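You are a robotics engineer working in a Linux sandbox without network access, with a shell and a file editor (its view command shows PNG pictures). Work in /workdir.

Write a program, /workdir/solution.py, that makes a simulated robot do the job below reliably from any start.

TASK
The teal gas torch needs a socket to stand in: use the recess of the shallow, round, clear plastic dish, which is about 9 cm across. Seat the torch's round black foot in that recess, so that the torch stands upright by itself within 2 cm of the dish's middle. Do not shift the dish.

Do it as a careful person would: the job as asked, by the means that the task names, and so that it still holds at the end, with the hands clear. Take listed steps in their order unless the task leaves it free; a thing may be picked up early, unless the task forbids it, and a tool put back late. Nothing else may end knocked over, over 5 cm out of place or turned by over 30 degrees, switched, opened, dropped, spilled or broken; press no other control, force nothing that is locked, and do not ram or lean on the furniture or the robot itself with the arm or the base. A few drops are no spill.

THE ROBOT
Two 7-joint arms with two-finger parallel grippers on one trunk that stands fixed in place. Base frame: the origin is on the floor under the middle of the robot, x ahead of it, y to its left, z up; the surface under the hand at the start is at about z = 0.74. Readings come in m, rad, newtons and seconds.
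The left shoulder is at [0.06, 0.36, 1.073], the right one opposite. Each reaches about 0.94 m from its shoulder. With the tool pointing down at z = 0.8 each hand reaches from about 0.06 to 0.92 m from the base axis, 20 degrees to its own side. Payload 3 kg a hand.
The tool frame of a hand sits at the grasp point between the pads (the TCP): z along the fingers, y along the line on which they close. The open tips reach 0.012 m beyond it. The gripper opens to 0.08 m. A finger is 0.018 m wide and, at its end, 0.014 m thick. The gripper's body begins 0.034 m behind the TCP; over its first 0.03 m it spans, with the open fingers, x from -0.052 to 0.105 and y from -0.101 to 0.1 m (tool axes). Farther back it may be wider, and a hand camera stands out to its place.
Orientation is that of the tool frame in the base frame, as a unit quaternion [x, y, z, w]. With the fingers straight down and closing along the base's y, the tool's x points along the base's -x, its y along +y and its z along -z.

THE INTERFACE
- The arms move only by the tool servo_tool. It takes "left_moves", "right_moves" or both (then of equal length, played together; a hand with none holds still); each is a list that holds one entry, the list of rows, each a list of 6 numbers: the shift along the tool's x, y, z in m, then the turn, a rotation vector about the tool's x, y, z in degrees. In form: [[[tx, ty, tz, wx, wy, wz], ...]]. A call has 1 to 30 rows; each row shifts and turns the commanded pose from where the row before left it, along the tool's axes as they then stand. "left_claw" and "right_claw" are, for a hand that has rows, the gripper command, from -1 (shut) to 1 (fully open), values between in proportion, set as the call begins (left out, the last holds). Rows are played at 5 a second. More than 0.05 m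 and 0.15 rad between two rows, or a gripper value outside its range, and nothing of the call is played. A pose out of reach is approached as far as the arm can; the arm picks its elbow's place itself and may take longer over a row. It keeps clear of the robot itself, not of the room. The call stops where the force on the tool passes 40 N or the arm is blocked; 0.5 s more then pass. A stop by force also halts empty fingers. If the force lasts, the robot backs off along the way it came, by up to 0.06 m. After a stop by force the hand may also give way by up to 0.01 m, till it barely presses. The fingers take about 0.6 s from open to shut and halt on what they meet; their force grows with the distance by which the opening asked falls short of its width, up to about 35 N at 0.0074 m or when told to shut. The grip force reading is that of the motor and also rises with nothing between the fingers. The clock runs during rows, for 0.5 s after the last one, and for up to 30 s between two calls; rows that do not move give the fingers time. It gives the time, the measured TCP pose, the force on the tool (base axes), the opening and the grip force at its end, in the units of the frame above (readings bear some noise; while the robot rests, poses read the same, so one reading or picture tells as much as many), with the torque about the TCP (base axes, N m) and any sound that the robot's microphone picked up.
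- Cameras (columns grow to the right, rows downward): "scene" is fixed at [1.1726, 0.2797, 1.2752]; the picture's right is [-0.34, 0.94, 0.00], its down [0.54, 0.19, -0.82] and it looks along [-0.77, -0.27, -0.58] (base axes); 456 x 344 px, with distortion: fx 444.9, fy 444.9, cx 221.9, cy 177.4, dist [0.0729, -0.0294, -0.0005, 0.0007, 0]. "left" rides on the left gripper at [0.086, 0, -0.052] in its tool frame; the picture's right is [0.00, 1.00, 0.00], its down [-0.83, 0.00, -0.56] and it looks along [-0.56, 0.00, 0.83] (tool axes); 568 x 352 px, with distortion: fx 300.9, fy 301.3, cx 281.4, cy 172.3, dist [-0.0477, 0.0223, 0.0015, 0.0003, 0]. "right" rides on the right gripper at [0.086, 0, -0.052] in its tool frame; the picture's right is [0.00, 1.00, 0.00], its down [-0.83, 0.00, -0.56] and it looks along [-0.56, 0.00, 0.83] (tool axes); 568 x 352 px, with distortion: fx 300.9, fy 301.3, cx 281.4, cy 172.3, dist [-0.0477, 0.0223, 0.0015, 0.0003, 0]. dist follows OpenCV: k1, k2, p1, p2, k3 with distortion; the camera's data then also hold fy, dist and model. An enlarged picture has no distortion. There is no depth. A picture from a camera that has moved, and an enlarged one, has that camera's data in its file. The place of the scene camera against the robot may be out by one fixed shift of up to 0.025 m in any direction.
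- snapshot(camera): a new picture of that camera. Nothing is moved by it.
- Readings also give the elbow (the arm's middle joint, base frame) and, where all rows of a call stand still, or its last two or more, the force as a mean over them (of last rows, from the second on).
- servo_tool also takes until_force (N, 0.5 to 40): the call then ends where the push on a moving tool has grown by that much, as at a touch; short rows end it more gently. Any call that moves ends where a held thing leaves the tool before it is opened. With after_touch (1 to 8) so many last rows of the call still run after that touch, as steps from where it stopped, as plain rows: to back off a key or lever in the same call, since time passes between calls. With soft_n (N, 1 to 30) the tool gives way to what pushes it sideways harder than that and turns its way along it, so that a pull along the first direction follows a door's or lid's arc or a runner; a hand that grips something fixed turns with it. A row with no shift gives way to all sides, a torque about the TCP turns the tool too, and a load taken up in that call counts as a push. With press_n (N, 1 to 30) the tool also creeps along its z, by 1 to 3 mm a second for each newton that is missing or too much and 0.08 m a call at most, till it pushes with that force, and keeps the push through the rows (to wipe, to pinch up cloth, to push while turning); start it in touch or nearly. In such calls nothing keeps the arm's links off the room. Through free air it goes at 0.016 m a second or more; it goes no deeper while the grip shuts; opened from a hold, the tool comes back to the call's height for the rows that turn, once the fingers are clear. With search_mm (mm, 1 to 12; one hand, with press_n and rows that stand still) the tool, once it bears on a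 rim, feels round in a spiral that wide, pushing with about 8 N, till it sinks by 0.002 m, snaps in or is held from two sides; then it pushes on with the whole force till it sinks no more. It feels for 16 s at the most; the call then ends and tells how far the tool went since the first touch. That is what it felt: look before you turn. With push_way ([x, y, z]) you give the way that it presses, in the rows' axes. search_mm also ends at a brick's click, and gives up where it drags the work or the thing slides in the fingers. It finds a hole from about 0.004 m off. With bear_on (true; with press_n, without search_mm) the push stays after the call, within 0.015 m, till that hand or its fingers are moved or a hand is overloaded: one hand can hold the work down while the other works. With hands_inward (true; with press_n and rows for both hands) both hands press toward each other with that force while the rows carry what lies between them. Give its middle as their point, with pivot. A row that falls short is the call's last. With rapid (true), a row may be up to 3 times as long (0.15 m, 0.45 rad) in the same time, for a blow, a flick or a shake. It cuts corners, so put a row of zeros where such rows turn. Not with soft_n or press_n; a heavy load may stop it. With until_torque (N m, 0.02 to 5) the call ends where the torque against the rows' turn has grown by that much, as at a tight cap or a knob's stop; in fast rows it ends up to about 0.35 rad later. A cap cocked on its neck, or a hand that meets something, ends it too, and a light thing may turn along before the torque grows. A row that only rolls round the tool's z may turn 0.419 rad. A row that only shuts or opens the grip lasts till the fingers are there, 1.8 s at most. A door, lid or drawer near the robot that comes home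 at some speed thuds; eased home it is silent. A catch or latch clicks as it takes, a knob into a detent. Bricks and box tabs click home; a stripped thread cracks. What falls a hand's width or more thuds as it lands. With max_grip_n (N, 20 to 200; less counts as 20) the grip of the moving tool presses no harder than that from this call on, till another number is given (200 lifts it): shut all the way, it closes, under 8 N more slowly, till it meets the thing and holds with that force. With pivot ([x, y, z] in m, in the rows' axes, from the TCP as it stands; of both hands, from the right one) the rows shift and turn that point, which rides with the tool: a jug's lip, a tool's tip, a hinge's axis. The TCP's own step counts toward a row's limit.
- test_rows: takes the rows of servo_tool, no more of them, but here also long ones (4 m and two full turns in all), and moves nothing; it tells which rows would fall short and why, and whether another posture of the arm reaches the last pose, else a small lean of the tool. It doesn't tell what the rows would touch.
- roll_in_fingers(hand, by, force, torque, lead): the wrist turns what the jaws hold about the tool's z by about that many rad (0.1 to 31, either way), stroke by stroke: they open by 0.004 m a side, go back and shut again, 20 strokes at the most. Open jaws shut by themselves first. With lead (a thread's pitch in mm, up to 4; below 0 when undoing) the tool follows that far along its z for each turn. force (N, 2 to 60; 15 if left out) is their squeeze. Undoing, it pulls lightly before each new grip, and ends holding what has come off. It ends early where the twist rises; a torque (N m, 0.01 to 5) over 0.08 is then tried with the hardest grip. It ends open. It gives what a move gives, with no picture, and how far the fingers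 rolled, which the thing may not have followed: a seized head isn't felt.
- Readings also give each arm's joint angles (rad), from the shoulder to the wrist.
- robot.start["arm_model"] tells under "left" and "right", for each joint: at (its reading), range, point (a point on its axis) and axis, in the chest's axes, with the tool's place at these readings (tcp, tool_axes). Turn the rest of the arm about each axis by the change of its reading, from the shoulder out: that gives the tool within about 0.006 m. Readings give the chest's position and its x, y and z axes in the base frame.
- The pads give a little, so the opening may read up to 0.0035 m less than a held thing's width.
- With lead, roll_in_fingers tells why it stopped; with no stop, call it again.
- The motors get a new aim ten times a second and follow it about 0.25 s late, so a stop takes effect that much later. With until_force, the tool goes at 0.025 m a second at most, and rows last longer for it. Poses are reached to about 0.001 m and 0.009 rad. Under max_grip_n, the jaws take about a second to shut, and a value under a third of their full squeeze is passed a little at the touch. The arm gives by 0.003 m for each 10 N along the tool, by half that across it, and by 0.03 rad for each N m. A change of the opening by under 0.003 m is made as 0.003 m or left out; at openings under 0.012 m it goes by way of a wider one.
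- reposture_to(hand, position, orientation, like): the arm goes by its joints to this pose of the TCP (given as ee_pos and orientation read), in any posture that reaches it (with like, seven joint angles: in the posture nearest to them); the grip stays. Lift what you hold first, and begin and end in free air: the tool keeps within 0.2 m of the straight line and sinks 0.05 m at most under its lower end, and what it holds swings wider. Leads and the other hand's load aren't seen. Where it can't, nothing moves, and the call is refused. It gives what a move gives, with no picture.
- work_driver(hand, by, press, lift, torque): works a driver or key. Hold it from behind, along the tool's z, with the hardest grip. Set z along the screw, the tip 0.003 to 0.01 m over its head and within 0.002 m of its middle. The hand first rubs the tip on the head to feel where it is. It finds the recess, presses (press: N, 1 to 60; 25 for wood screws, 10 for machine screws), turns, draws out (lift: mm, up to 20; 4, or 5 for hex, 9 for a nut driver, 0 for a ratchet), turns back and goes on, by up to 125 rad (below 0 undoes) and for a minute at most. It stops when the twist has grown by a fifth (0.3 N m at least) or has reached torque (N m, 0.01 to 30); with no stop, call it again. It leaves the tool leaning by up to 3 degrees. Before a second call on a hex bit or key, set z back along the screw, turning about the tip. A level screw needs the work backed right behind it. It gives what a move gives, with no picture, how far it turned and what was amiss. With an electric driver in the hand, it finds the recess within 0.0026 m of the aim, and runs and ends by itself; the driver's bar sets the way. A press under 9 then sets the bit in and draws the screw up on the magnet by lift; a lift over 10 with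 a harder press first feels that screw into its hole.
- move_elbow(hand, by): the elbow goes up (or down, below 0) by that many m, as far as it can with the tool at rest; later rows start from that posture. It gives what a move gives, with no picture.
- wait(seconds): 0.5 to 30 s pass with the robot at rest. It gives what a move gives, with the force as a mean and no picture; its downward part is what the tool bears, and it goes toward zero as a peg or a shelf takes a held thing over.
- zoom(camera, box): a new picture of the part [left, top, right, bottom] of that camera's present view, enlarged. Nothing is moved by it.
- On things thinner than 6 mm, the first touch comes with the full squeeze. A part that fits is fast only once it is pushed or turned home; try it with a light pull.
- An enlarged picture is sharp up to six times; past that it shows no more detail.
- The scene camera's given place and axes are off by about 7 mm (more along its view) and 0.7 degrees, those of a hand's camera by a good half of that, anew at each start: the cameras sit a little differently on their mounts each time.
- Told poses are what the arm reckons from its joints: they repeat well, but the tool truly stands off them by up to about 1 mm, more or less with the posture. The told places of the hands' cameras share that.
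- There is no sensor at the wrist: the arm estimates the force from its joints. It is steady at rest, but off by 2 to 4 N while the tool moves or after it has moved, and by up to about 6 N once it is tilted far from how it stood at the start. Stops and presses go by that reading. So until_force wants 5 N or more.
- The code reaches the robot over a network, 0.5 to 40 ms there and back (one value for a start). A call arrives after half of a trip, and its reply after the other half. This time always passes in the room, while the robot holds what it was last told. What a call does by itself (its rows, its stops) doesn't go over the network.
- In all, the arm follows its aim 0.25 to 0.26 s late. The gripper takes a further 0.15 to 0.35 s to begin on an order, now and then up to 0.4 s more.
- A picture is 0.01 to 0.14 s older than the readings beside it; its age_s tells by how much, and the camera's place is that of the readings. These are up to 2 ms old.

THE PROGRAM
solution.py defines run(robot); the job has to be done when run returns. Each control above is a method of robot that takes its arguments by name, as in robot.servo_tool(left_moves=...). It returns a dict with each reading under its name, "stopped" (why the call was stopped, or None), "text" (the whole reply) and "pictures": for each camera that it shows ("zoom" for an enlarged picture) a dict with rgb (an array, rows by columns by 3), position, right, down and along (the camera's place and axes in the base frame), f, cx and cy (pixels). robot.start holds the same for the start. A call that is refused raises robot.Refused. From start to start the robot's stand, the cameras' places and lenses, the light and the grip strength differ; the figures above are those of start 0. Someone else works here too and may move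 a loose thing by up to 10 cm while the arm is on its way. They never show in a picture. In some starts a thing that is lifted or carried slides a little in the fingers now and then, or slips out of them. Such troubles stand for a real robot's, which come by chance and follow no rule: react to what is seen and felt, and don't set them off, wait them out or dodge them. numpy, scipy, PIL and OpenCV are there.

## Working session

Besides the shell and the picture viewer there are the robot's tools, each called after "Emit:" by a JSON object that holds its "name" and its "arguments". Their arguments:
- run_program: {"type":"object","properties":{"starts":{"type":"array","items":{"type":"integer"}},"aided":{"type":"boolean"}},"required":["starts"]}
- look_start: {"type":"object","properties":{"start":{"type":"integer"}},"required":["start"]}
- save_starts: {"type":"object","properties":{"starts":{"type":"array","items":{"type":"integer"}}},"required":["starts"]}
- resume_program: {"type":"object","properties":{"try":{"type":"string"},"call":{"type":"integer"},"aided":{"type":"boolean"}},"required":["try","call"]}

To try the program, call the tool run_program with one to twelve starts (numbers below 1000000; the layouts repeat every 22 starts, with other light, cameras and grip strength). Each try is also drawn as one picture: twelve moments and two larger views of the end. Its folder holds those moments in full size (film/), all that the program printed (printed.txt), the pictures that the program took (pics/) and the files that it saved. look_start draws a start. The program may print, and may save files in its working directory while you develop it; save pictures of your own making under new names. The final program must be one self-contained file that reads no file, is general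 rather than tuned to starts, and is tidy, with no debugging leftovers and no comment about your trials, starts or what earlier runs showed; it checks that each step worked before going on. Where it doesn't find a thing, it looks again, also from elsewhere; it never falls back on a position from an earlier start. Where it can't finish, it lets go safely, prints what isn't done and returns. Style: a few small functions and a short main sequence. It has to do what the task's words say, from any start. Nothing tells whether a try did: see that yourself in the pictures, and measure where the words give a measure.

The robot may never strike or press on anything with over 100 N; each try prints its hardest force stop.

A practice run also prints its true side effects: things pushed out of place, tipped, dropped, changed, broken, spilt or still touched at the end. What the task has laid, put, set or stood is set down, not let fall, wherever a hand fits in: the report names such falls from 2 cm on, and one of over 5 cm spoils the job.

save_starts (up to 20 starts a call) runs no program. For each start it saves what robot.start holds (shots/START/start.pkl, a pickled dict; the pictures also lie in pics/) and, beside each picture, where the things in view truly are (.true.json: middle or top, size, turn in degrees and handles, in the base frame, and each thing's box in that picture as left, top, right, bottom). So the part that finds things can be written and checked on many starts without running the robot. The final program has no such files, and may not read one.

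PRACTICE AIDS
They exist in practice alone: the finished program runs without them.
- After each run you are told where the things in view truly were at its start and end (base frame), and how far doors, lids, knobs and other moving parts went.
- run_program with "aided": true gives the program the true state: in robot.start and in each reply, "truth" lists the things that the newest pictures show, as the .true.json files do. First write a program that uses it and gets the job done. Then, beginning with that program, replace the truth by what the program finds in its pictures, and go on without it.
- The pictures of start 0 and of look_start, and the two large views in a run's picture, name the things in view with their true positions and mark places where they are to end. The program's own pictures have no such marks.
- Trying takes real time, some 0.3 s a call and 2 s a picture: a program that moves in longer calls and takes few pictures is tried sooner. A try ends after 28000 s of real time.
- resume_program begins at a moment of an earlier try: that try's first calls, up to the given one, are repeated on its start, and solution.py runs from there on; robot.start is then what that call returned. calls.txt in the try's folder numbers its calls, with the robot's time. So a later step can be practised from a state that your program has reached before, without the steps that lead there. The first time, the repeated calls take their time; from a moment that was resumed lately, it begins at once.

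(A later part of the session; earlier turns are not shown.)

View /workdir/dev/m0.png

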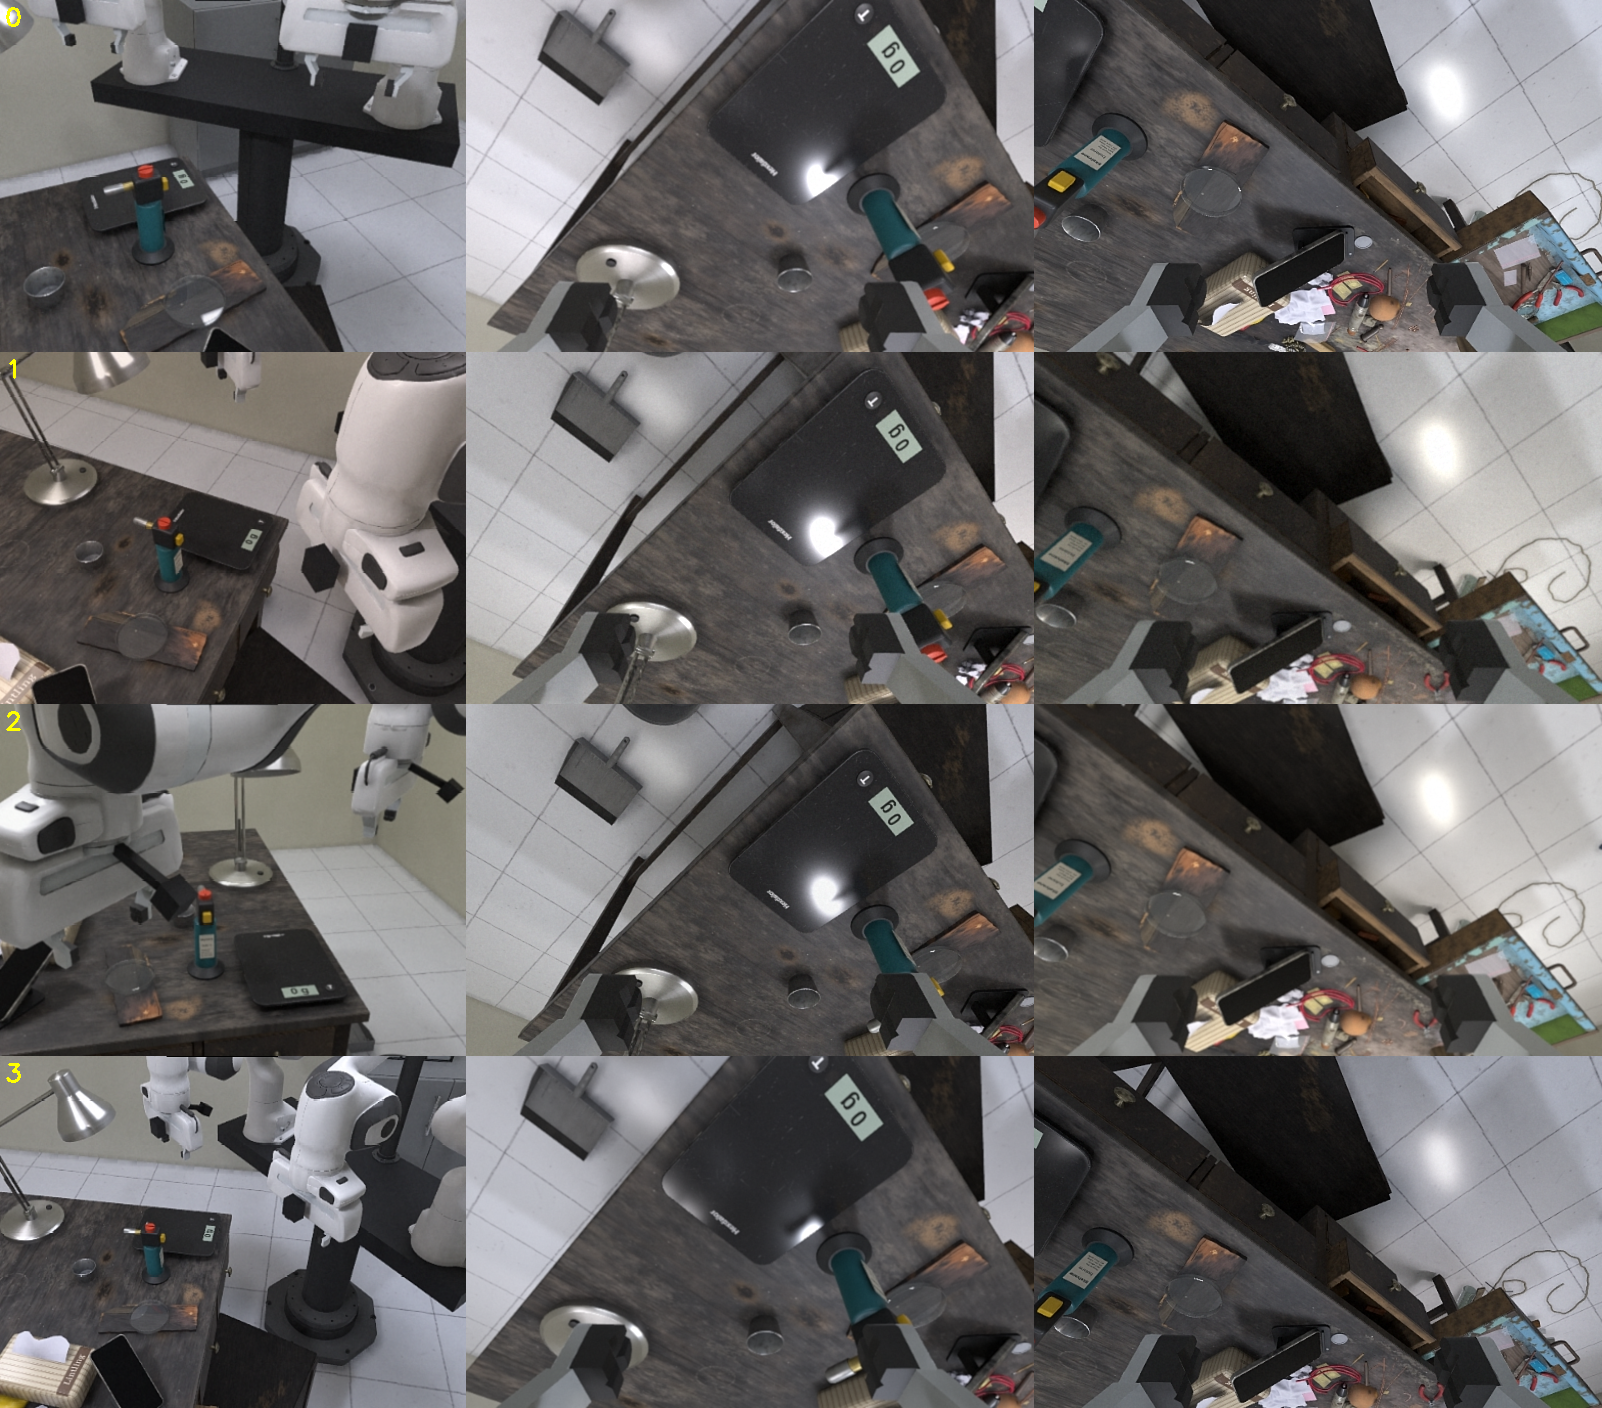

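View /workdir/dev/m4.png

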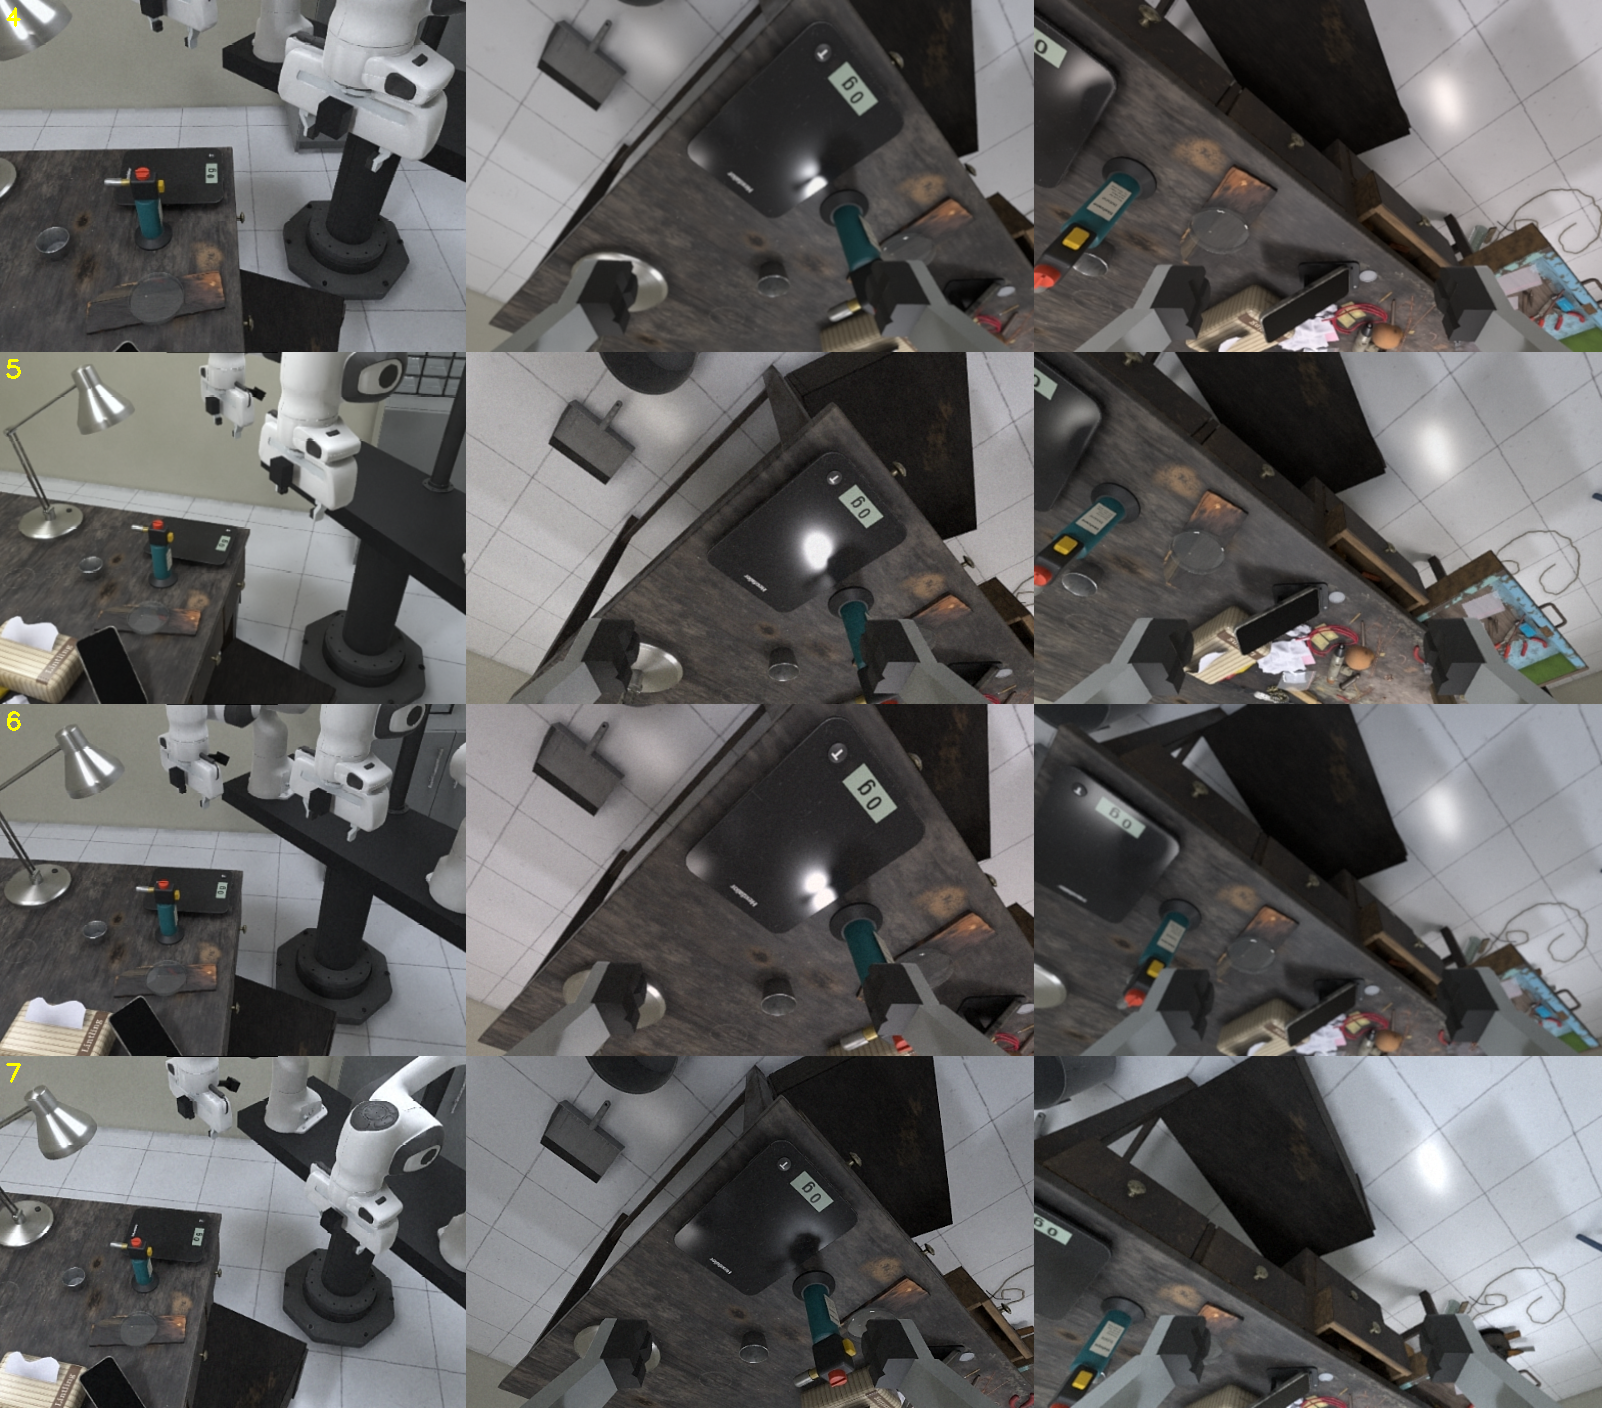

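View /workdir/dev/m20.png

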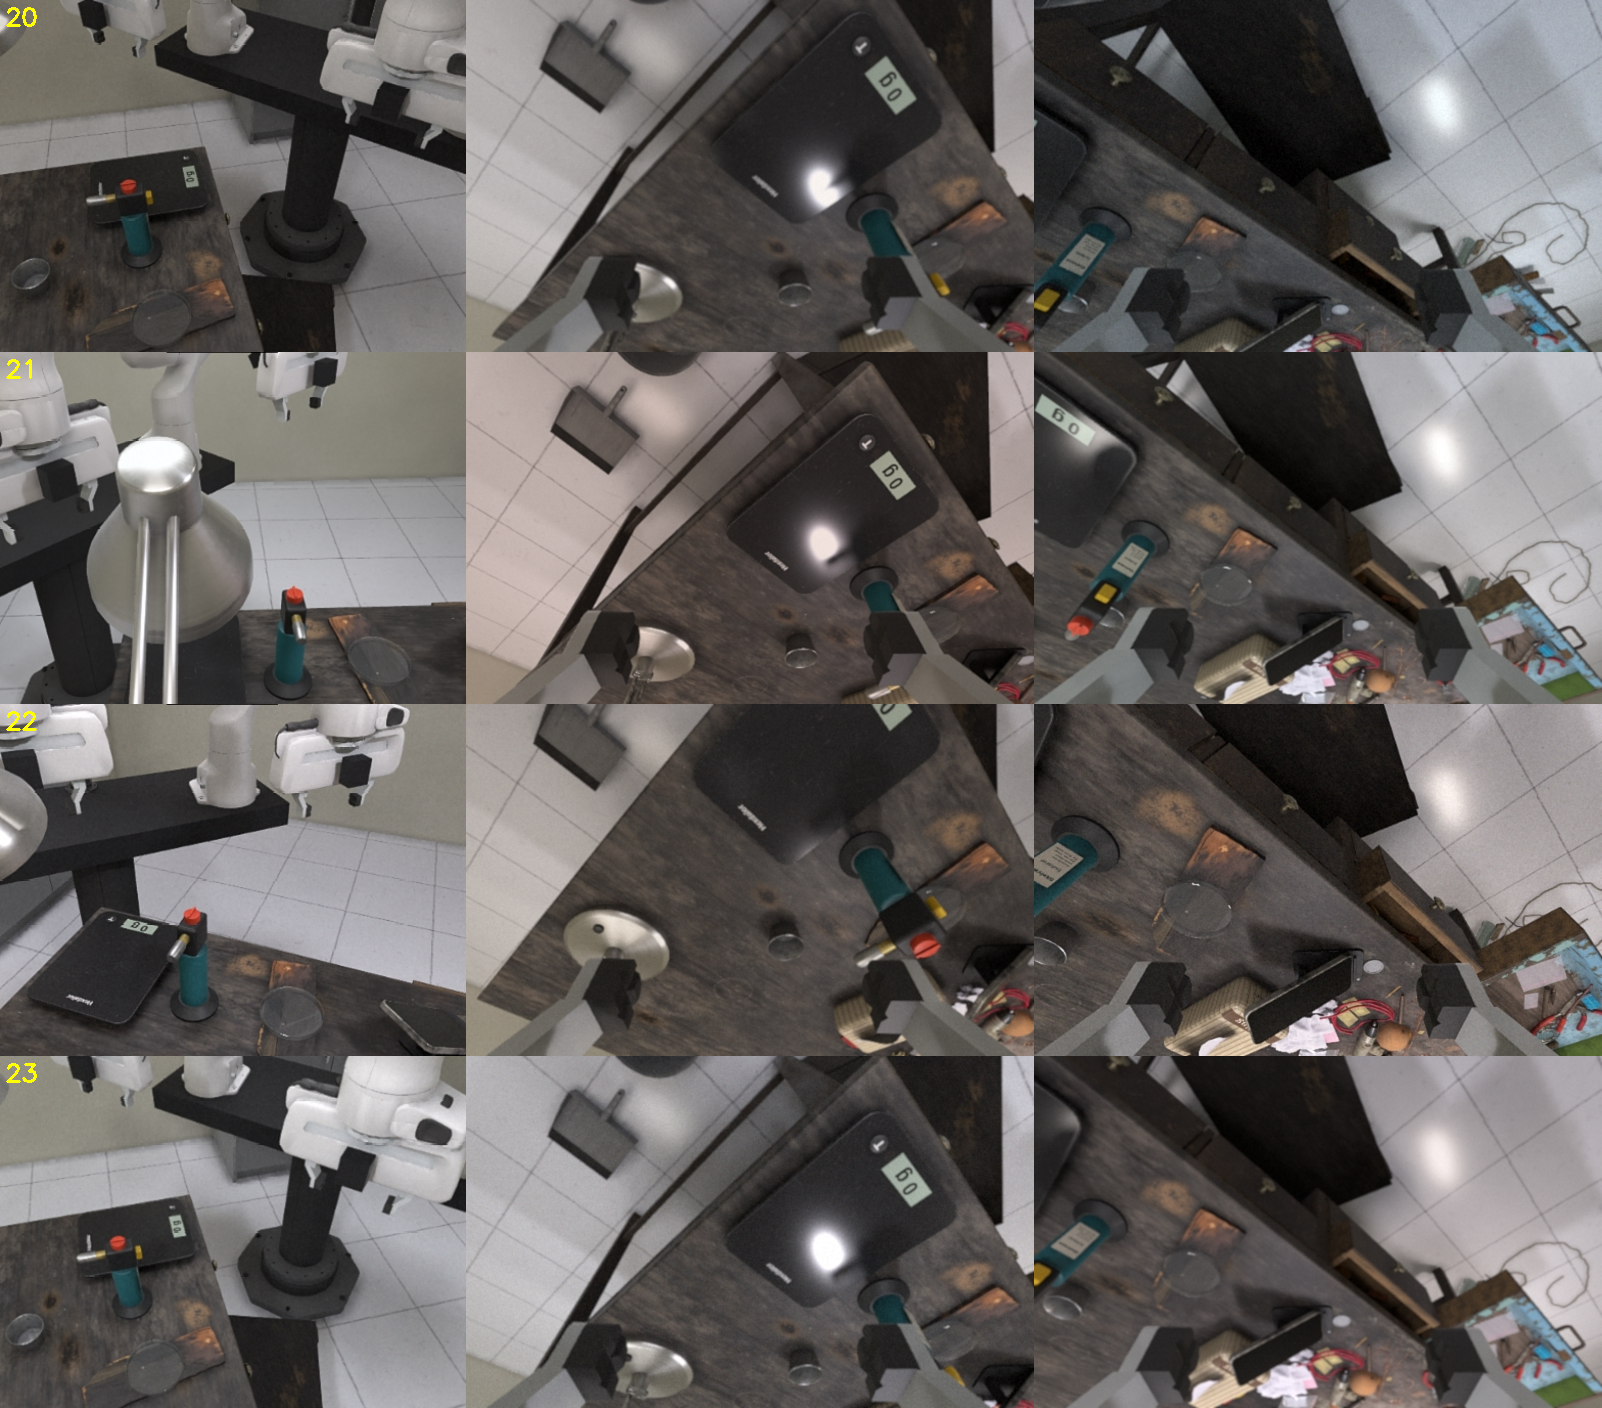

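```bash
cd /workdir; cat > dev/base.py <<'E'
import numpy as np, cv2, pickle
from scipy.spatial.transform import Rotation as Rot

def tool_axes(heading, tilt, flip=False):
    h=np.array([np.cos(heading),np.sin(heading),0.]); up=np.array([0,0,1.])
    z=h*np.sin(tilt)-up*np.cos(tilt); y=np.cross(up,h)*(-1 if flip else 1)
    return np.column_stack([np.cross(y,z),y,z])

def pose(r,hand='left'):
    return np.array(r[hand+'_ee_pos']),Rot.from_quat(r[hand+'_orientation']).as_matrix()

def rows_to(p0,R0,p1,R1,step=0.03,turn=0.12):
    w=Rot.from_matrix(R0.T@R1).as_rotvec()
    n=int(max(1,np.ceil(np.linalg.norm(p1-p0)/step),np.ceil(np.linalg.norm(w)/turn)))
    rows=[]
    for i in range(n):
        R=R0@Rot.from_rotvec(w*i/n).as_matrix()
        rows.append([*(R.T@(p1-p0)/n),*np.degrees(w/n)])
    return [[float(v) for v in r] for r in rows]

class Arm:
    def __init__(s,robot): s.robot=robot; s.r=robot.start
    def go(s,p,R,hand='left',step=0.03,**kw):
        rows=rows_to(*pose(s.r,hand),np.array(p,float),R,step)
        for i in range(0,len(rows),30):
            s.r=s.robot.servo_tool(**{hand+'_moves':[rows[i:i+30]]},**kw)
        q,Q=pose(s.r,hand)
        print('go',hand,np.round(p,4),'err',np.round((q-p)*1000,1),'deg',round(np.degrees(Rot.from_matrix(Q.T@R).magnitude()),2),s.r['stopped'],s.r[hand+'_wrist_force'],s.r[hand+'_width'],s.r[hand+'_joint angles'],list(s.r.get('pictures',{})))
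        return s.r
def truth(r,name):
    t=r['truth']
    if isinstance(t,dict): t=t.get('things',t)
    for x in t:
        if x['name']==name: return x
E
cat dev/base.py > solution.py; cat >> solution.py <<'E'

def run(robot):
    a=Arm(robot)
    print(type(robot.start['truth']), str(robot.start['truth'])[:300])
    k=np.array(truth(robot.start,'torch gas knob')['centre']); d=np.array(truth(robot.start,'clear wire dish')['centre'])
    D=np.radians
    h=np.array([np.cos(D(-45)),np.sin(D(-45)),0])
    r=a.go([*(d-0.08*h)[:2],0.96],tool_axes(D(-45),0))
    print(r['text'])
    z=robot.zoom(camera='left',box=[184,76,384,276]); print(z['text']); print({k_:(v.shape if k_=='rgb' else v) for k_,v in z['pictures']['zoom'].items()})
    r=a.go([*(k-0.08*h)[:2],0.96],tool_axes(D(-45),0))
    r=a.go([*(k-0.09*h)[:2],0.90],tool_axes(D(-45),D(20)))
    r=a.go([*(k-0.09*h)[:2],0.97],tool_axes(D(-45),D(20)))
    h2=np.array([np.cos(D(30)),np.sin(D(30)),0])
    r=a.go([*(k-0.10*h2)[:2],0.97],tool_axes(D(30),D(20)))
    r=a.go([*(k-0.10*h2)[:2],0.90],tool_axes(D(30),D(20)))
    z=robot.zoom(camera='scene',box=[80,150,280,340]); print(z['text'])
E
```

```text
(no output)
```

Emit:
{"name": "run_program", "arguments": {"starts": [0], "aided": true}}

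```text
start 0: the program ran to its end; ended at 9 s after 8 calls; force stops 0; side effects: none; picture: runs/003_start0/film.png
truly, at the start (base frame, m): butane torch middle [0.723, -0.016, 0.818], turned -135.0 degrees; clear wire dish middle [0.799, 0.106, 0.754], turned -135.0 degrees; torch gas knob middle [0.713, -0.006, 0.901], turned to 0.0 degrees (shut 0.0, open 120.0); kitchen scale middle [0.59, -0.095, 0.749], turned -135.0 degrees; kitchen scale tare button middle [0.491, -0.073, 0.759], slid to -0.0 (shut 0.0, open 0.002); torch igniter key middle [0.694, 0.013, 0.871], slid to -0.0 (shut 0.0, open 0.005); desk lamp middle [0.814, -0.304, 0.968], turned -135.0 degrees; sooted clay tile middle [0.799, 0.106, 0.744], turned -45.0 degrees; phone middle [0.921, 0.237, 0.794], turned -177.0 degrees; end drawer middle [0.679, -0.097, 0.646], slid to 0.0 (shut 0.0, open 0.32); steel parts cup middle [0.856, -0.106, 0.758], turned -135.0 degrees; phone stand middle [0.921, 0.27, 0.77], turned -177.0 degrees; desk lamp switch middle [0.832, -0.388, 0.762], slid to -0.0 (shut 0.0, open 0.002); small plastic disc middle [0.92, 0.34, 0.742], turned -135.0 degrees
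truly, at the end (base frame, m): butane torch middle [0.723, -0.016, 0.818], turned -135.0 degrees; clear wire dish middle [0.799, 0.106, 0.754], turned -135.0 degrees; torch gas knob middle [0.713, -0.006, 0.901], turned to 0.0 degrees (shut 0.0, open 120.0); torch igniter key middle [0.694, 0.013, 0.871], slid to -0.0 (shut 0.0, open 0.005); kitchen scale middle [0.59, -0.095, 0.749], turned -135.0 degrees; kitchen scale tare button middle [0.491, -0.073, 0.759], slid to -0.0 (shut 0.0, open 0.002); sooted clay tile middle [0.799, 0.106, 0.744], turned -45.0 degrees; steel parts cup middle [0.856, -0.106, 0.758], turned -135.0 degrees; end drawer middle [0.679, -0.097, 0.646], slid to 0.0 (shut 0.0, open 0.32); desk lamp middle [0.814, -0.304, 0.968], turned -135.0 degrees; wire drawer middle [0.853, 0.077, 0.646], slid to 0.0 (shut 0.0, open 0.32); phone middle [0.921, 0.237, 0.794], turned -177.0 degrees; desk lamp switch middle [0.832, -0.388, 0.762], slid to -0.0 (shut 0.0, open 0.002)
truly, parts that move: torch gas knob turns from 0 (shut) to 120 (open) degrees: 0 at the start, 0 to 0 on the way, 0 at the end; kitchen scale tare button slides from 0 (shut) to 2 (open) mm: -0 at the start, -0 to -0 on the way, -0 at the end; torch igniter key slides from 0 (shut) to 5 (open) mm: -0 at the start, -0 to -0 on the way, -0 at the end; end drawer slides from 0 (shut) to 320 (open) mm: 0 at the start, 0 to 0 on the way, 0 at the end; desk lamp switch slides from 0 (shut) to 2 (open) mm: -0 at the start, -0 to -0 on the way, -0 at the end; wire drawer slides from 0 (shut) to 320 (open) mm: 0 at the start, 0 to 0 on the way, 0 at the end
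<class 'list'> [{'name': 'butane torch', 'centre': [0.723, -0.016, 0.818], 'size': [0.072, 0.098, 0.156], 'yaw': -135.0, 'tilt': 0, 'foot_top_z': [0.74, 0.896]}, {'name': 'clear wire dish', 'centre': [0.799, 0.106, 0.754], 'size': [0.09, 0.089, 0.011], 'yaw': -135.0, 'tilt': 0, 'foot_top_z': [0.749, 0.76]}, {'name
go left [0.7424 0.1626 0.96  ] err [-0.1 -0.1  0. ] deg 0.29 None [2.5, -0.3, -0.1] 0.0799 [0.147, 0.613, 0.175, 1.484, -0.12, 1.056, -0.44] []
clock: 2.1
left_ee_pos: [0.7423, 0.1625, 0.96]
left_orientation: [0.384, 0.923, 0.002, 0.0]
left_wrist_force: [2.5, -0.3, -0.1]
left_torque: [-0.03, 0.27, 0.1]
left_width: 0.0799
left_grasp_force: 0.0
left_joint angles: [0.147, 0.613, 0.175, 1.484, -0.12, 1.056, -0.44]
left_elbow: [0.303, 0.3102, 1.285]
right_ee_pos: [0.5464, -0.1829, 1.0179]
right_orientation: [0.001, 1.0, 0.001, 0.001]
right_wrist_force: [-0.2, -1.5, -0.6]
right_torque: [0.12, -0.03, -0.01]
right_width: 0.0799
right_grasp_force: 0.0
right_joint angles: [0.274, -0.03, 0.075, 2.25, 0.003, 0.92, 0.347]
right_elbow: [0.1291, -0.3339, 1.391]
left joints allow a turn about the tool's z of: [3.491, -2.793]
chest position: [0.0002, -0.0, 1.0729]
chest axes: [[1.0, -0.0001, -0.0002], [0.0001, 1.0, 0.0], [0.0002, 0.0, 1.0]]
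1.74 times; it has an f, cx and cy of its own
{'position': array([0.682 , 0.2239, 1.0123]), 'right': array([0.7096, 0.7046, 0.0047]), 'down': array([ 0.5826, -0.5905,  0.5585]), 'along': array([ 0.3963, -0.3936, -0.8295]), 'f': 523.8, 'cx': 279.4, 'cy': 169.2, 'age_s': 0.131, 'rgb': (351, 568, 3)}
go left [0.6564 0.0506 0.96  ] err [0.6 0.4 0.1] deg 0.34 None [2.5, -1.1, 0.4] 0.0799 [0.283, 0.492, 0.225, 1.684, -0.124, 0.976, -0.23] []
go left [0.6494 0.0576 0.9   ] err [ 0.4 -0.5  0.4] deg 0.26 None [-0.9, -0.4, 1.5] 0.0799 [0.18, 0.473, 0.291, 2.028, -0.026, 0.33, -0.34] []
go left [0.6494 0.0576 0.97  ] err [-1.  -0.5  0.7] deg 0.46 None [1.1, -0.8, 0.0] 0.0799 [0.143, 0.34, 0.332, 2.021, 0.019, 0.466, -0.367] []
go left [ 0.6264 -0.056   0.97  ] err [ 5.8 27.  -0.4] deg 17.64 None [1.3, 0.4, 2.3] 0.0799 [0.705, 0.44, -0.077, 1.801, -0.358, 0.702, 1.108] []
go left [ 0.6264 -0.056   0.9   ] err [ 5.8 26.9 69.4] deg 17.64 None [1.5, 1.0, 2.2] 0.0799 [0.705, 0.44, -0.077, 1.801, -0.358, 0.702, 1.107] []
1.84 times; it has an f, cx and cy of its own
```

```bash
cd /workdir; ls runs/003_start0 runs/003_start0/pics; cat runs/003_start0/calls.txt | cut -c1-200
```

```text
runs/003_start0:
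calls.txt
film
film.png
pics
printed.txt
solution.py

runs/003_start0/pics:
000_left.json
000_left.png
000_right.json
000_right.png
000_scene.json
000_scene.png
002_zoom.json
002_zoom.png
009_zoom.json
009_zoom.png
1 2.1 s servo_tool
2 2.1 s zoom
3 3.6 s servo_tool
4 4.7 s servo_tool
5 5.8 s servo_tool
6 8.2 s servo_tool
7 8.9 s servo_tool
8 9.0 s zoom
```

View /workdir/runs/003_start0/film.png

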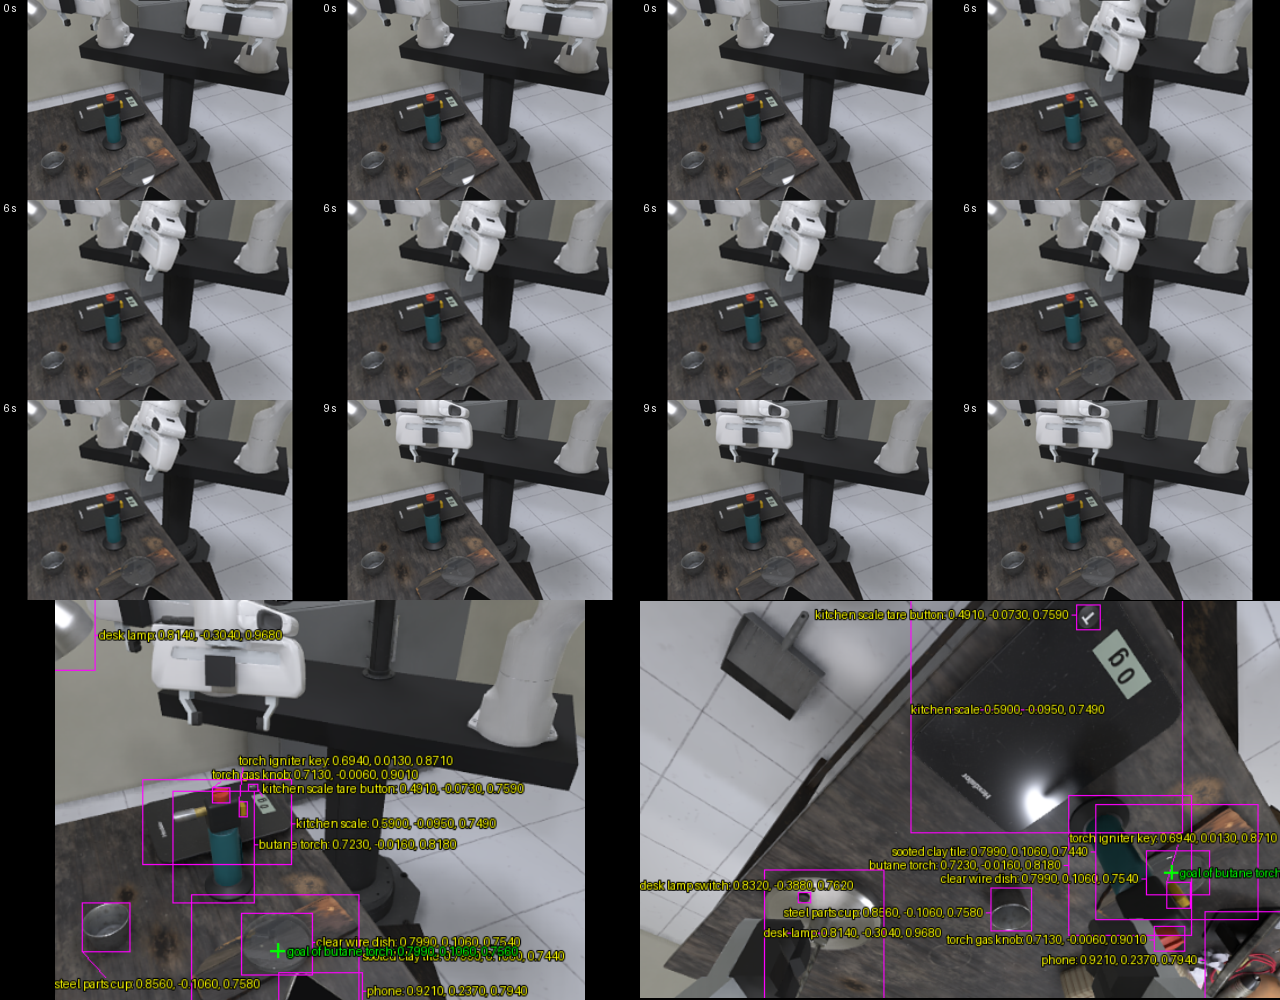

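```bash
cd /workdir; cat >> dev/base.py <<'E'
def project(pic,P):
    d=np.atleast_2d(P)-pic['position']
    x,y=d@pic['right']/(d@pic['along']),d@pic['down']/(d@pic['along'])
    if 'dist' in pic:
        k1,k2,p1,p2,k3=pic['dist']; r2=x*x+y*y; g=1+k1*r2+k2*r2**2+k3*r2**3
        x,y=x*g+2*p1*x*y+p2*(r2+2*x*x),y*g+p1*(r2+2*y*y)+2*p2*x*y
    return np.column_stack([pic['f']*x+pic['cx'],pic.get('fy',pic['f'])*y+pic['cy']])
def snap(robot,c): return robot.snapshot(camera=c)['pictures'][c]
def zoom_on(robot,c,pic,P,rad):
    u=project(pic,P)[0]; s=pic['f']*rad/np.linalg.norm(P-pic['position'])
    H,W=pic['rgb'].shape[:2]
    box=[int(max(0,u[0]-s)),int(max(0,u[1]-s)),int(min(W,u[0]+s)),int(min(H,u[1]+s))]
    return robot.zoom(camera=c,box=box)['pictures']['zoom']
E
cat dev/base.py > solution.py; cat >> solution.py <<'E'

def run(robot):
    a=Arm(robot)
    k=np.array(truth(robot.start,'torch gas knob')['centre']); d=np.array(truth(robot.start,'clear wire dish')['centre'])
    D=np.radians
    sc=robot.start['pictures']['scene']
    zoom_on(robot,'scene',sc,k-[0,0,0.07],0.1)
    zoom_on(robot,'scene',sc,k-[0,0,0.02],0.05)
    zoom_on(robot,'scene',sc,d,0.06)
    a.go([0.45,-0.32,1.03],tool_axes(0,0),'right')
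    h=np.array([np.cos(D(-45)),np.sin(D(-45)),0])
    r=a.go([*(d-0.05*h)[:2],0.96],tool_axes(D(-45),0))
    p=snap(robot,'left'); zoom_on(robot,'left',p,d,0.06)
    r=a.go([*(k-0.05*h)[:2],0.96],tool_axes(D(-45),0))
    p=snap(robot,'left')
    r=a.go([*(k-0.09*h)[:2],0.90],tool_axes(D(-45),D(20)))
    p=snap(robot,'left')
    r=a.go([*(k-0.09*h)[:2],0.97],tool_axes(D(-45),D(20)))
    h2=np.array([np.cos(D(30)),np.sin(D(30)),0])
    r=a.go([*(k-0.10*h2)[:2],0.97],tool_axes(D(30),D(20)))
    r=a.go([*(k-0.10*h2)[:2],0.90],tool_axes(D(30),D(20)))
    p=snap(robot,'left')
    p0,R0=pose(a.r)
    for far in ([0.87,0.036,0.895],[0.784,-0.077,0.88]):
      for hd in (-45,-22):
        for tilt in (10,20,25,30,35,40):
            R1=tool_axes(D(hd),D(tilt))
            t=robot.test_rows(left_moves=[rows_to(p0,R0,np.array(far),R1,0.05,0.15)])
            print(far,hd,tilt,t['text'][:260])
    print(t.keys())
E
```

```text
(no output)
```

Emit:
{"name": "run_program", "arguments": {"starts": [0], "aided": true}}

```text
start 0: the program ran to its end; ended at 12 s after 39 calls; force stops 0; side effects: none; picture: runs/004_start0/film.png
truly, at the start (base frame, m): butane torch middle [0.723, -0.016, 0.818], turned -135.0 degrees; clear wire dish middle [0.799, 0.106, 0.754], turned -135.0 degrees; torch gas knob middle [0.713, -0.006, 0.901], turned to 0.0 degrees (shut 0.0, open 120.0); kitchen scale middle [0.59, -0.095, 0.749], turned -135.0 degrees; kitchen scale tare button middle [0.491, -0.073, 0.759], slid to -0.0 (shut 0.0, open 0.002); torch igniter key middle [0.694, 0.013, 0.871], slid to -0.0 (shut 0.0, open 0.005); desk lamp middle [0.814, -0.304, 0.968], turned -135.0 degrees; sooted clay tile middle [0.799, 0.106, 0.744], turned -45.0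 degrees; phone middle [0.921, 0.237, 0.794], turned -177.0 degrees; end drawer middle [0.679, -0.097, 0.646], slid to 0.0 (shut 0.0, open 0.32); steel parts cup middle [0.856, -0.106, 0.758], turned -135.0 degrees; phone stand middle [0.921, 0.27, 0.77], turned -177.0 degrees; desk lamp switch middle [0.832, -0.388, 0.762], slid to -0.0 (shut 0.0, open 0.002); small plastic disc middle [0.92, 0.34, 0.742], turned -135.0 degrees
truly, at the end (base frame, m): butane torch middle [0.723, -0.016, 0.818], turned -135.0 degrees; clear wire dish middle [0.799, 0.106, 0.754], turned -135.0 degrees; torch gas knob middle [0.713, -0.006, 0.901], turned to 0.0 degrees (shut 0.0, open 120.0); torch igniter key middle [0.694, 0.013, 0.871], slid to -0.0 (shut 0.0, open 0.005); kitchen scale middle [0.59, -0.095, 0.749], turned -135.0 degrees; kitchen scale tare button middle [0.491, -0.073, 0.759], slid to -0.0 (shut 0.0, open 0.002); end drawer middle [0.679, -0.097, 0.646], slid to 0.0 (shut 0.0, open 0.32); steel parts cup middle [0.856, -0.106, 0.758], turned -135.0 degrees; sooted clay tile middle [0.799, 0.106, 0.744], turned -45.0 degrees; desk lamp middle [0.814, -0.304, 0.968], turned -135.0 degrees; desk lamp switch middle [0.832, -0.388, 0.762], slid to -0.0 (shut 0.0, open 0.002); phone middle [0.921, 0.237, 0.794], turned -177.0 degrees
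truly, parts that move: torch gas knob turns from 0 (shut) to 120 (open) degrees: 0 at the start, 0 to 0 on the way, 0 at the end; kitchen scale tare button slides from 0 (shut) to 2 (open) mm: -0 at the start, -0 to -0 on the way, -0 at the end; torch igniter key slides from 0 (shut) to 5 (open) mm: -0 at the start, -0 to -0 on the way, -0 at the end; end drawer slides from 0 (shut) to 320 (open) mm: 0 at the start, 0 to 0 on the way, 0 at the end; desk lamp switch slides from 0 (shut) to 2 (open) mm: -0 at the start, -0 to -0 on the way, -0 at the end; wire drawer slides from 0 (shut) to 320 (open) mm: 0 at the start, 0 to 0 on the way, 0 at the end
o left [0.6494 0.0576 0.97  ] err [0.5 0.4 0.2] deg 0.43 None [0.9, -0.3, 0.7] 0.0799 [0.147, 0.344, 0.326, 2.014, 0.002, 0.473, -0.346] []
go left [ 0.6264 -0.056   0.97  ] err [-0.4 -1.   0.5] deg 0.2 None [2.5, 1.1, -0.1] 0.0799 [0.796, 0.518, -0.117, 1.648, -0.349, 0.888, 1.433] []
go left [ 0.6264 -0.056   0.9   ] err [-0.3  0.5  0.9] deg 0.45 None [2.1, -0.5, 0.8] 0.0799 [0.794, 0.613, -0.126, 1.686, -0.37, 0.752, 1.48] []
[0.87, 0.036, 0.895] -45 10 left hand would fall short: row 8, 9 (row 8: the arm is stretched; short by 0.008 m and 0.035 rad; no clear posture reaches the last pose from here)
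[0.87, 0.036, 0.895] -45 20 left hand would fall short: row 9 (row 9: the arm is stretched; short by 0.007 m and 0.035 rad; no clear posture reaches the last pose from here)
[0.87, 0.036, 0.895] -45 25 every row is in reach
[0.87, 0.036, 0.895] -45 30 every row is in reach
[0.87, 0.036, 0.895] -45 35 every row is in reach
[0.87, 0.036, 0.895] -45 40 every row is in reach
[0.87, 0.036, 0.895] -22 10 left hand would fall short: row 7 (row 7: the arm is stretched; short by 0.038 m and 0.14 rad; no clear posture reaches the last pose from here)
[0.87, 0.036, 0.895] -22 20 every row is in reach
[0.87, 0.036, 0.895] -22 25 every row is in reach
[0.87, 0.036, 0.895] -22 30 every row is in reach
[0.87, 0.036, 0.895] -22 35 every row is in reach
[0.87, 0.036, 0.895] -22 40 every row is in reach
[0.784, -0.077, 0.88] -45 10 left hand would fall short: row 9 (row 9: the arm is stretched; short by 0.005 m and 0.035 rad; no clear posture reaches the last pose from here; it does with the tool turned by [0.0, -0.524, 0.07] rad about the base axes)
[0.784, -0.077, 0.88] -45 20 every row is in reach
[0.784, -0.077, 0.88] -45 25 every row is in reach
[0.784, -0.077, 0.88] -45 30 every row is in reach
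[0.784, -0.077, 0.88] -45 35 every row is in reach
[0.784, -0.077, 0.88] -45 40 every row is in reach
[0.784, -0.077, 0.88] -22 10 left hand would fall short: row 7 (row 7: the arm is stretched; short by 0.005 m and 0.017 rad; no clear posture reaches the last pose from here; it does with the tool turned by [-0.192, -0.489, 0.0] rad about the base axes)
[0.784, -0.077, 0.88] -22 20 every row is in reach
[0.784, -0.077, 0.88] -22 25 every row is in reach
[0.784, -0.077, 0.88] -22 30 every row is in reach
[0.784, -0.077, 0.88] -22 35 every row is in reach
[0.784, -0.077, 0.88] -22 40 every row is in reach
dict_keys(['stopped', 'text', 'every row is in reach', 'truth', 'pictures'])
```

```bash
cd /workdir; ls runs/004_start0/pics; cat > dev/sheet.py <<'E'
import sys,cv2,numpy as np
def sheet(files,out,cols=3,w=568,h=352):
    ims=[]
    for f in files:
        im=cv2.imread(f) if isinstance(f,str) else f
        s=min(w/im.shape[1],h/im.shape[0]); 
        if s!=1: im=cv2.resize(im,None,fx=s,fy=s,interpolation=cv2.INTER_AREA)
        c=np.zeros((h,w,3),np.uint8); c[:im.shape[0],:im.shape[1]]=im[:h,:w]
        if isinstance(f,str): cv2.putText(c,'/'.join(f.split('/')[-3::2]),(3,14),0,0.45,(0,255,255),1)
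        ims.append(c)
    while len(ims)%cols: ims.append(np.zeros_like(ims[0]))
    cv2.imwrite(out,np.vstack([np.hstack(ims[i:i+cols]) for i in range(0,len(ims),cols)]))
if __name__=='__main__': sheet(sys.argv[2:],sys.argv[1])
E
python3 dev/sheet.py dev/s.png $(ls runs/004_start0/pics/*.png | grep -v 000_)
```

```text
000_left.json
000_left.png
000_right.json
000_right.png
000_scene.json
000_scene.png
001_zoom.json
001_zoom.png
002_zoom.json
002_zoom.png
003_zoom.json
003_zoom.png
006_left.json
006_left.png
007_zoom.json
007_zoom.png
010_left.json
010_left.png
012_left.json
012_left.png
017_left.json
017_left.png
```

View /workdir/dev/s.png

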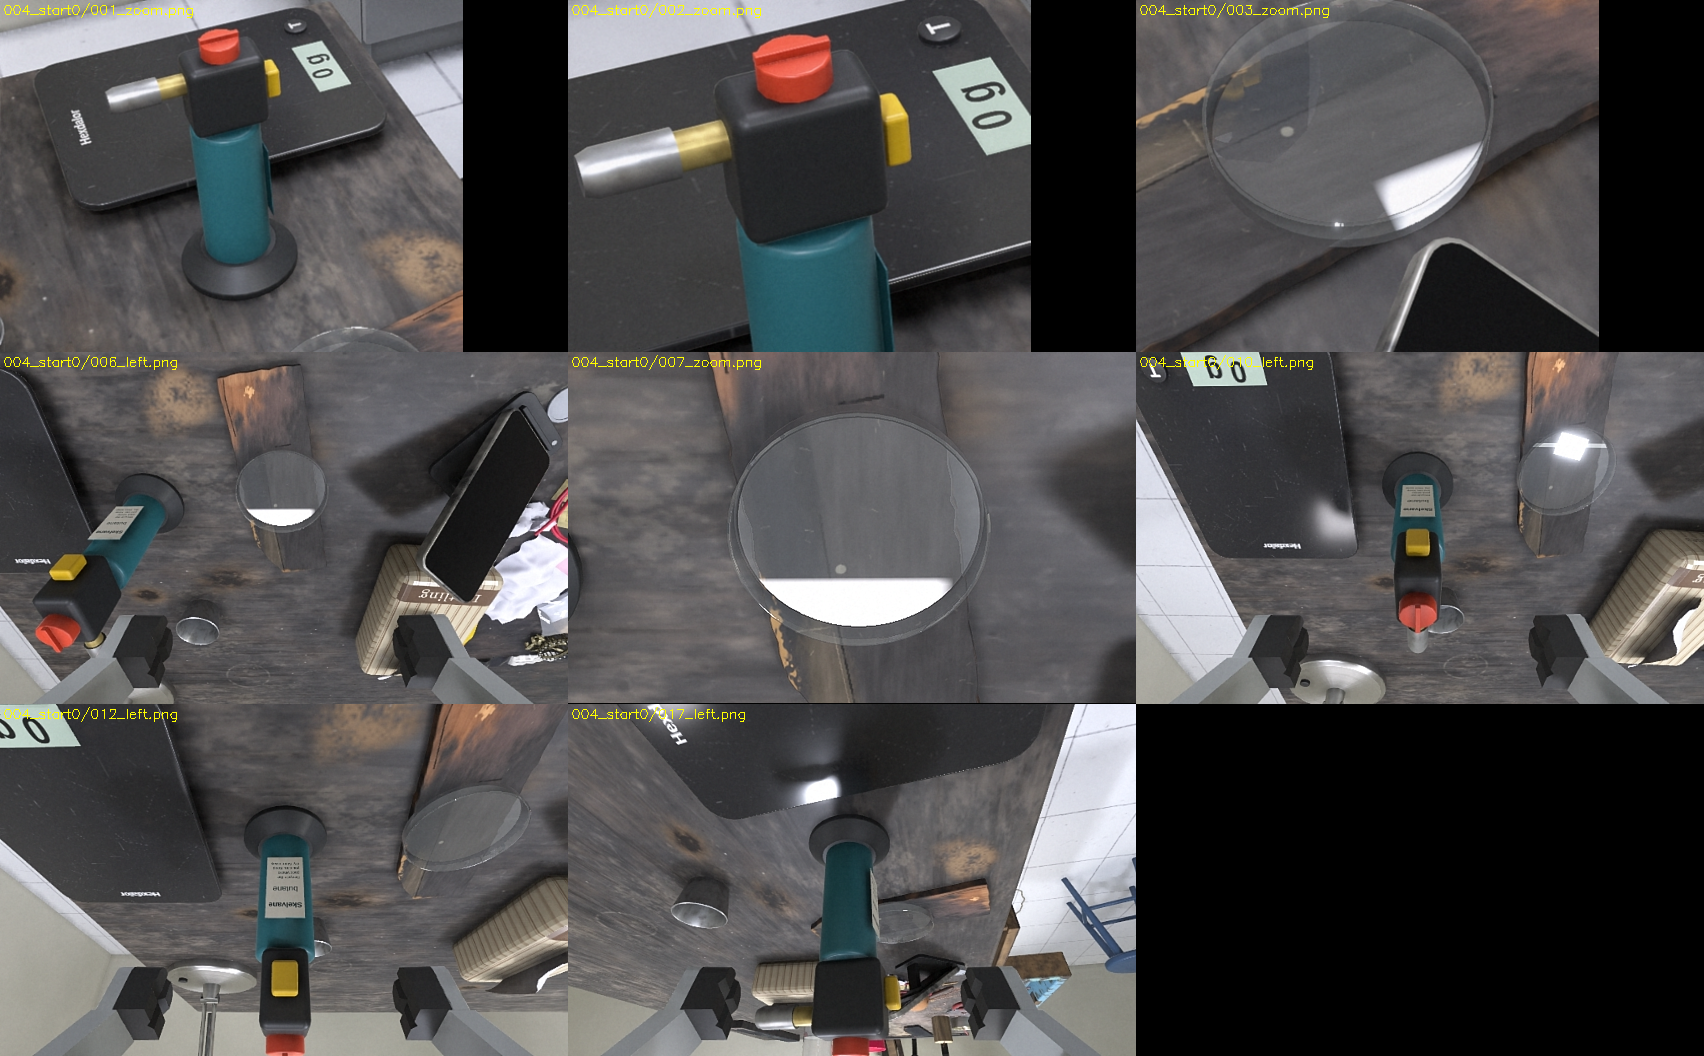

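```bash
cd /workdir; cat dev/base.py | sed "s/^        print('go'/        if s.r['stopped'] or np.linalg.norm(q-p)>0.003: print('go'/" > solution.py; cat >> solution.py <<'E'
LOG=[]
def run(robot):
    a=Arm(robot); D=np.radians
    st={}
    def shot(tag,cam='left'):
        r=robot.snapshot(camera=cam); p=r['pictures'][cam]
        for n in ('butane torch','torch gas knob','torch igniter key','clear wire dish'):
            t=truth(r,n)
            if t: st[n]=t
        LOG.append(dict(tag=tag,pic=p,truth=dict(st),pose=pose(a.r),width=a.r['left_width']))
        s=f"{tag} K{st['torch gas knob']['centre']} y{st['butane torch']['yaw']} t{st['butane torch']['tilt']} f{st['butane torch']['foot_top_z'][0]} D{st['clear wire dish']['centre']} w{a.r['left_width']} F{a.r['left_wrist_force']}"
        out.append(s)
        return p
    def zoom(tag,p,P,rad,cam='left'):
        z=zoom_on(robot,cam,p,P,rad); LOG.append(dict(tag=tag,pic=z,truth=dict(st),pose=pose(a.r)))
    out=[]
    for n in ('butane torch','torch gas knob','torch igniter key','clear wire dish'): st[n]=truth(robot.start,n)
    K=lambda:np.array(st['torch gas knob']['centre']); Dd=lambda:np.array(st['clear wire dish']['centre'])
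    H=lambda t:np.array([np.cos(t),np.sin(t),0])
    a.go([0.42,-0.33,1.05],tool_axes(0,0),'right')
    hd=D(-35)
    m=(K()+Dd())/2
    a.go([*(m-0.10*H(hd))[:2],1.0],tool_axes(hd,0)); p=shot('survey')
    a.go([*(Dd()-0.09*H(hd))[:2],0.96],tool_axes(hd,0)); p=shot('dish'); zoom('dishz',p,Dd(),0.06)
    a.go([*(K()-0.07*H(hd))[:2],0.96],tool_axes(hd,0)); p=shot('torch')
    for i in range(3):
        k=K(); hd=D(st['butane torch']['yaw']+90); R=tool_axes(hd,D(25)); g=np.array([k[0],k[1],0.881])
        a.go(g-0.06*R[:,2],R); shot('pre')
        if np.linalg.norm(K()-k)>0.003: continue
        a.go(g,R,step=0.015); shot('at')
        if np.linalg.norm(K()-k)>0.003: a.go(g-0.06*R[:,2],R); continue
        break
    a.r=robot.servo_tool(left_moves=[[[0]*6]*5],left_claw=-1); shot('shut')
    a.go(g+[0,0,0.032],R,step=0.01); shot('lift')
    d=Dd(); R2=tool_axes(D(-30),D(25))
    a.go([d[0],d[1],0.913],R2,step=0.015); shot('over'); shot('over_s','scene')
    e=Dd()-K()
    p=pose(a.r)[0]+[e[0],e[1],0]
    a.go(p,R2); 
    a.go(p-[0,0,0.035],R2,step=0.002,until_force=6); shot('down')
    a.r=robot.servo_tool(left_moves=[[[0]*6]*5],left_claw=1); shot('open')
    p=pose(a.r)[0]
    a.go(p-0.07*R2[:,2],R2); shot('back')
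    a.go([*(Dd()-0.09*H(D(-30)))[:2],0.96],tool_axes(D(-30),0)); p=shot('end'); zoom('endz',p,Dd(),0.06)
    pickle.dump(LOG,open('log.pkl','wb')); open('out.txt','w').write('\n'.join(out)+'\n')
E
```

```text
(no output)
```

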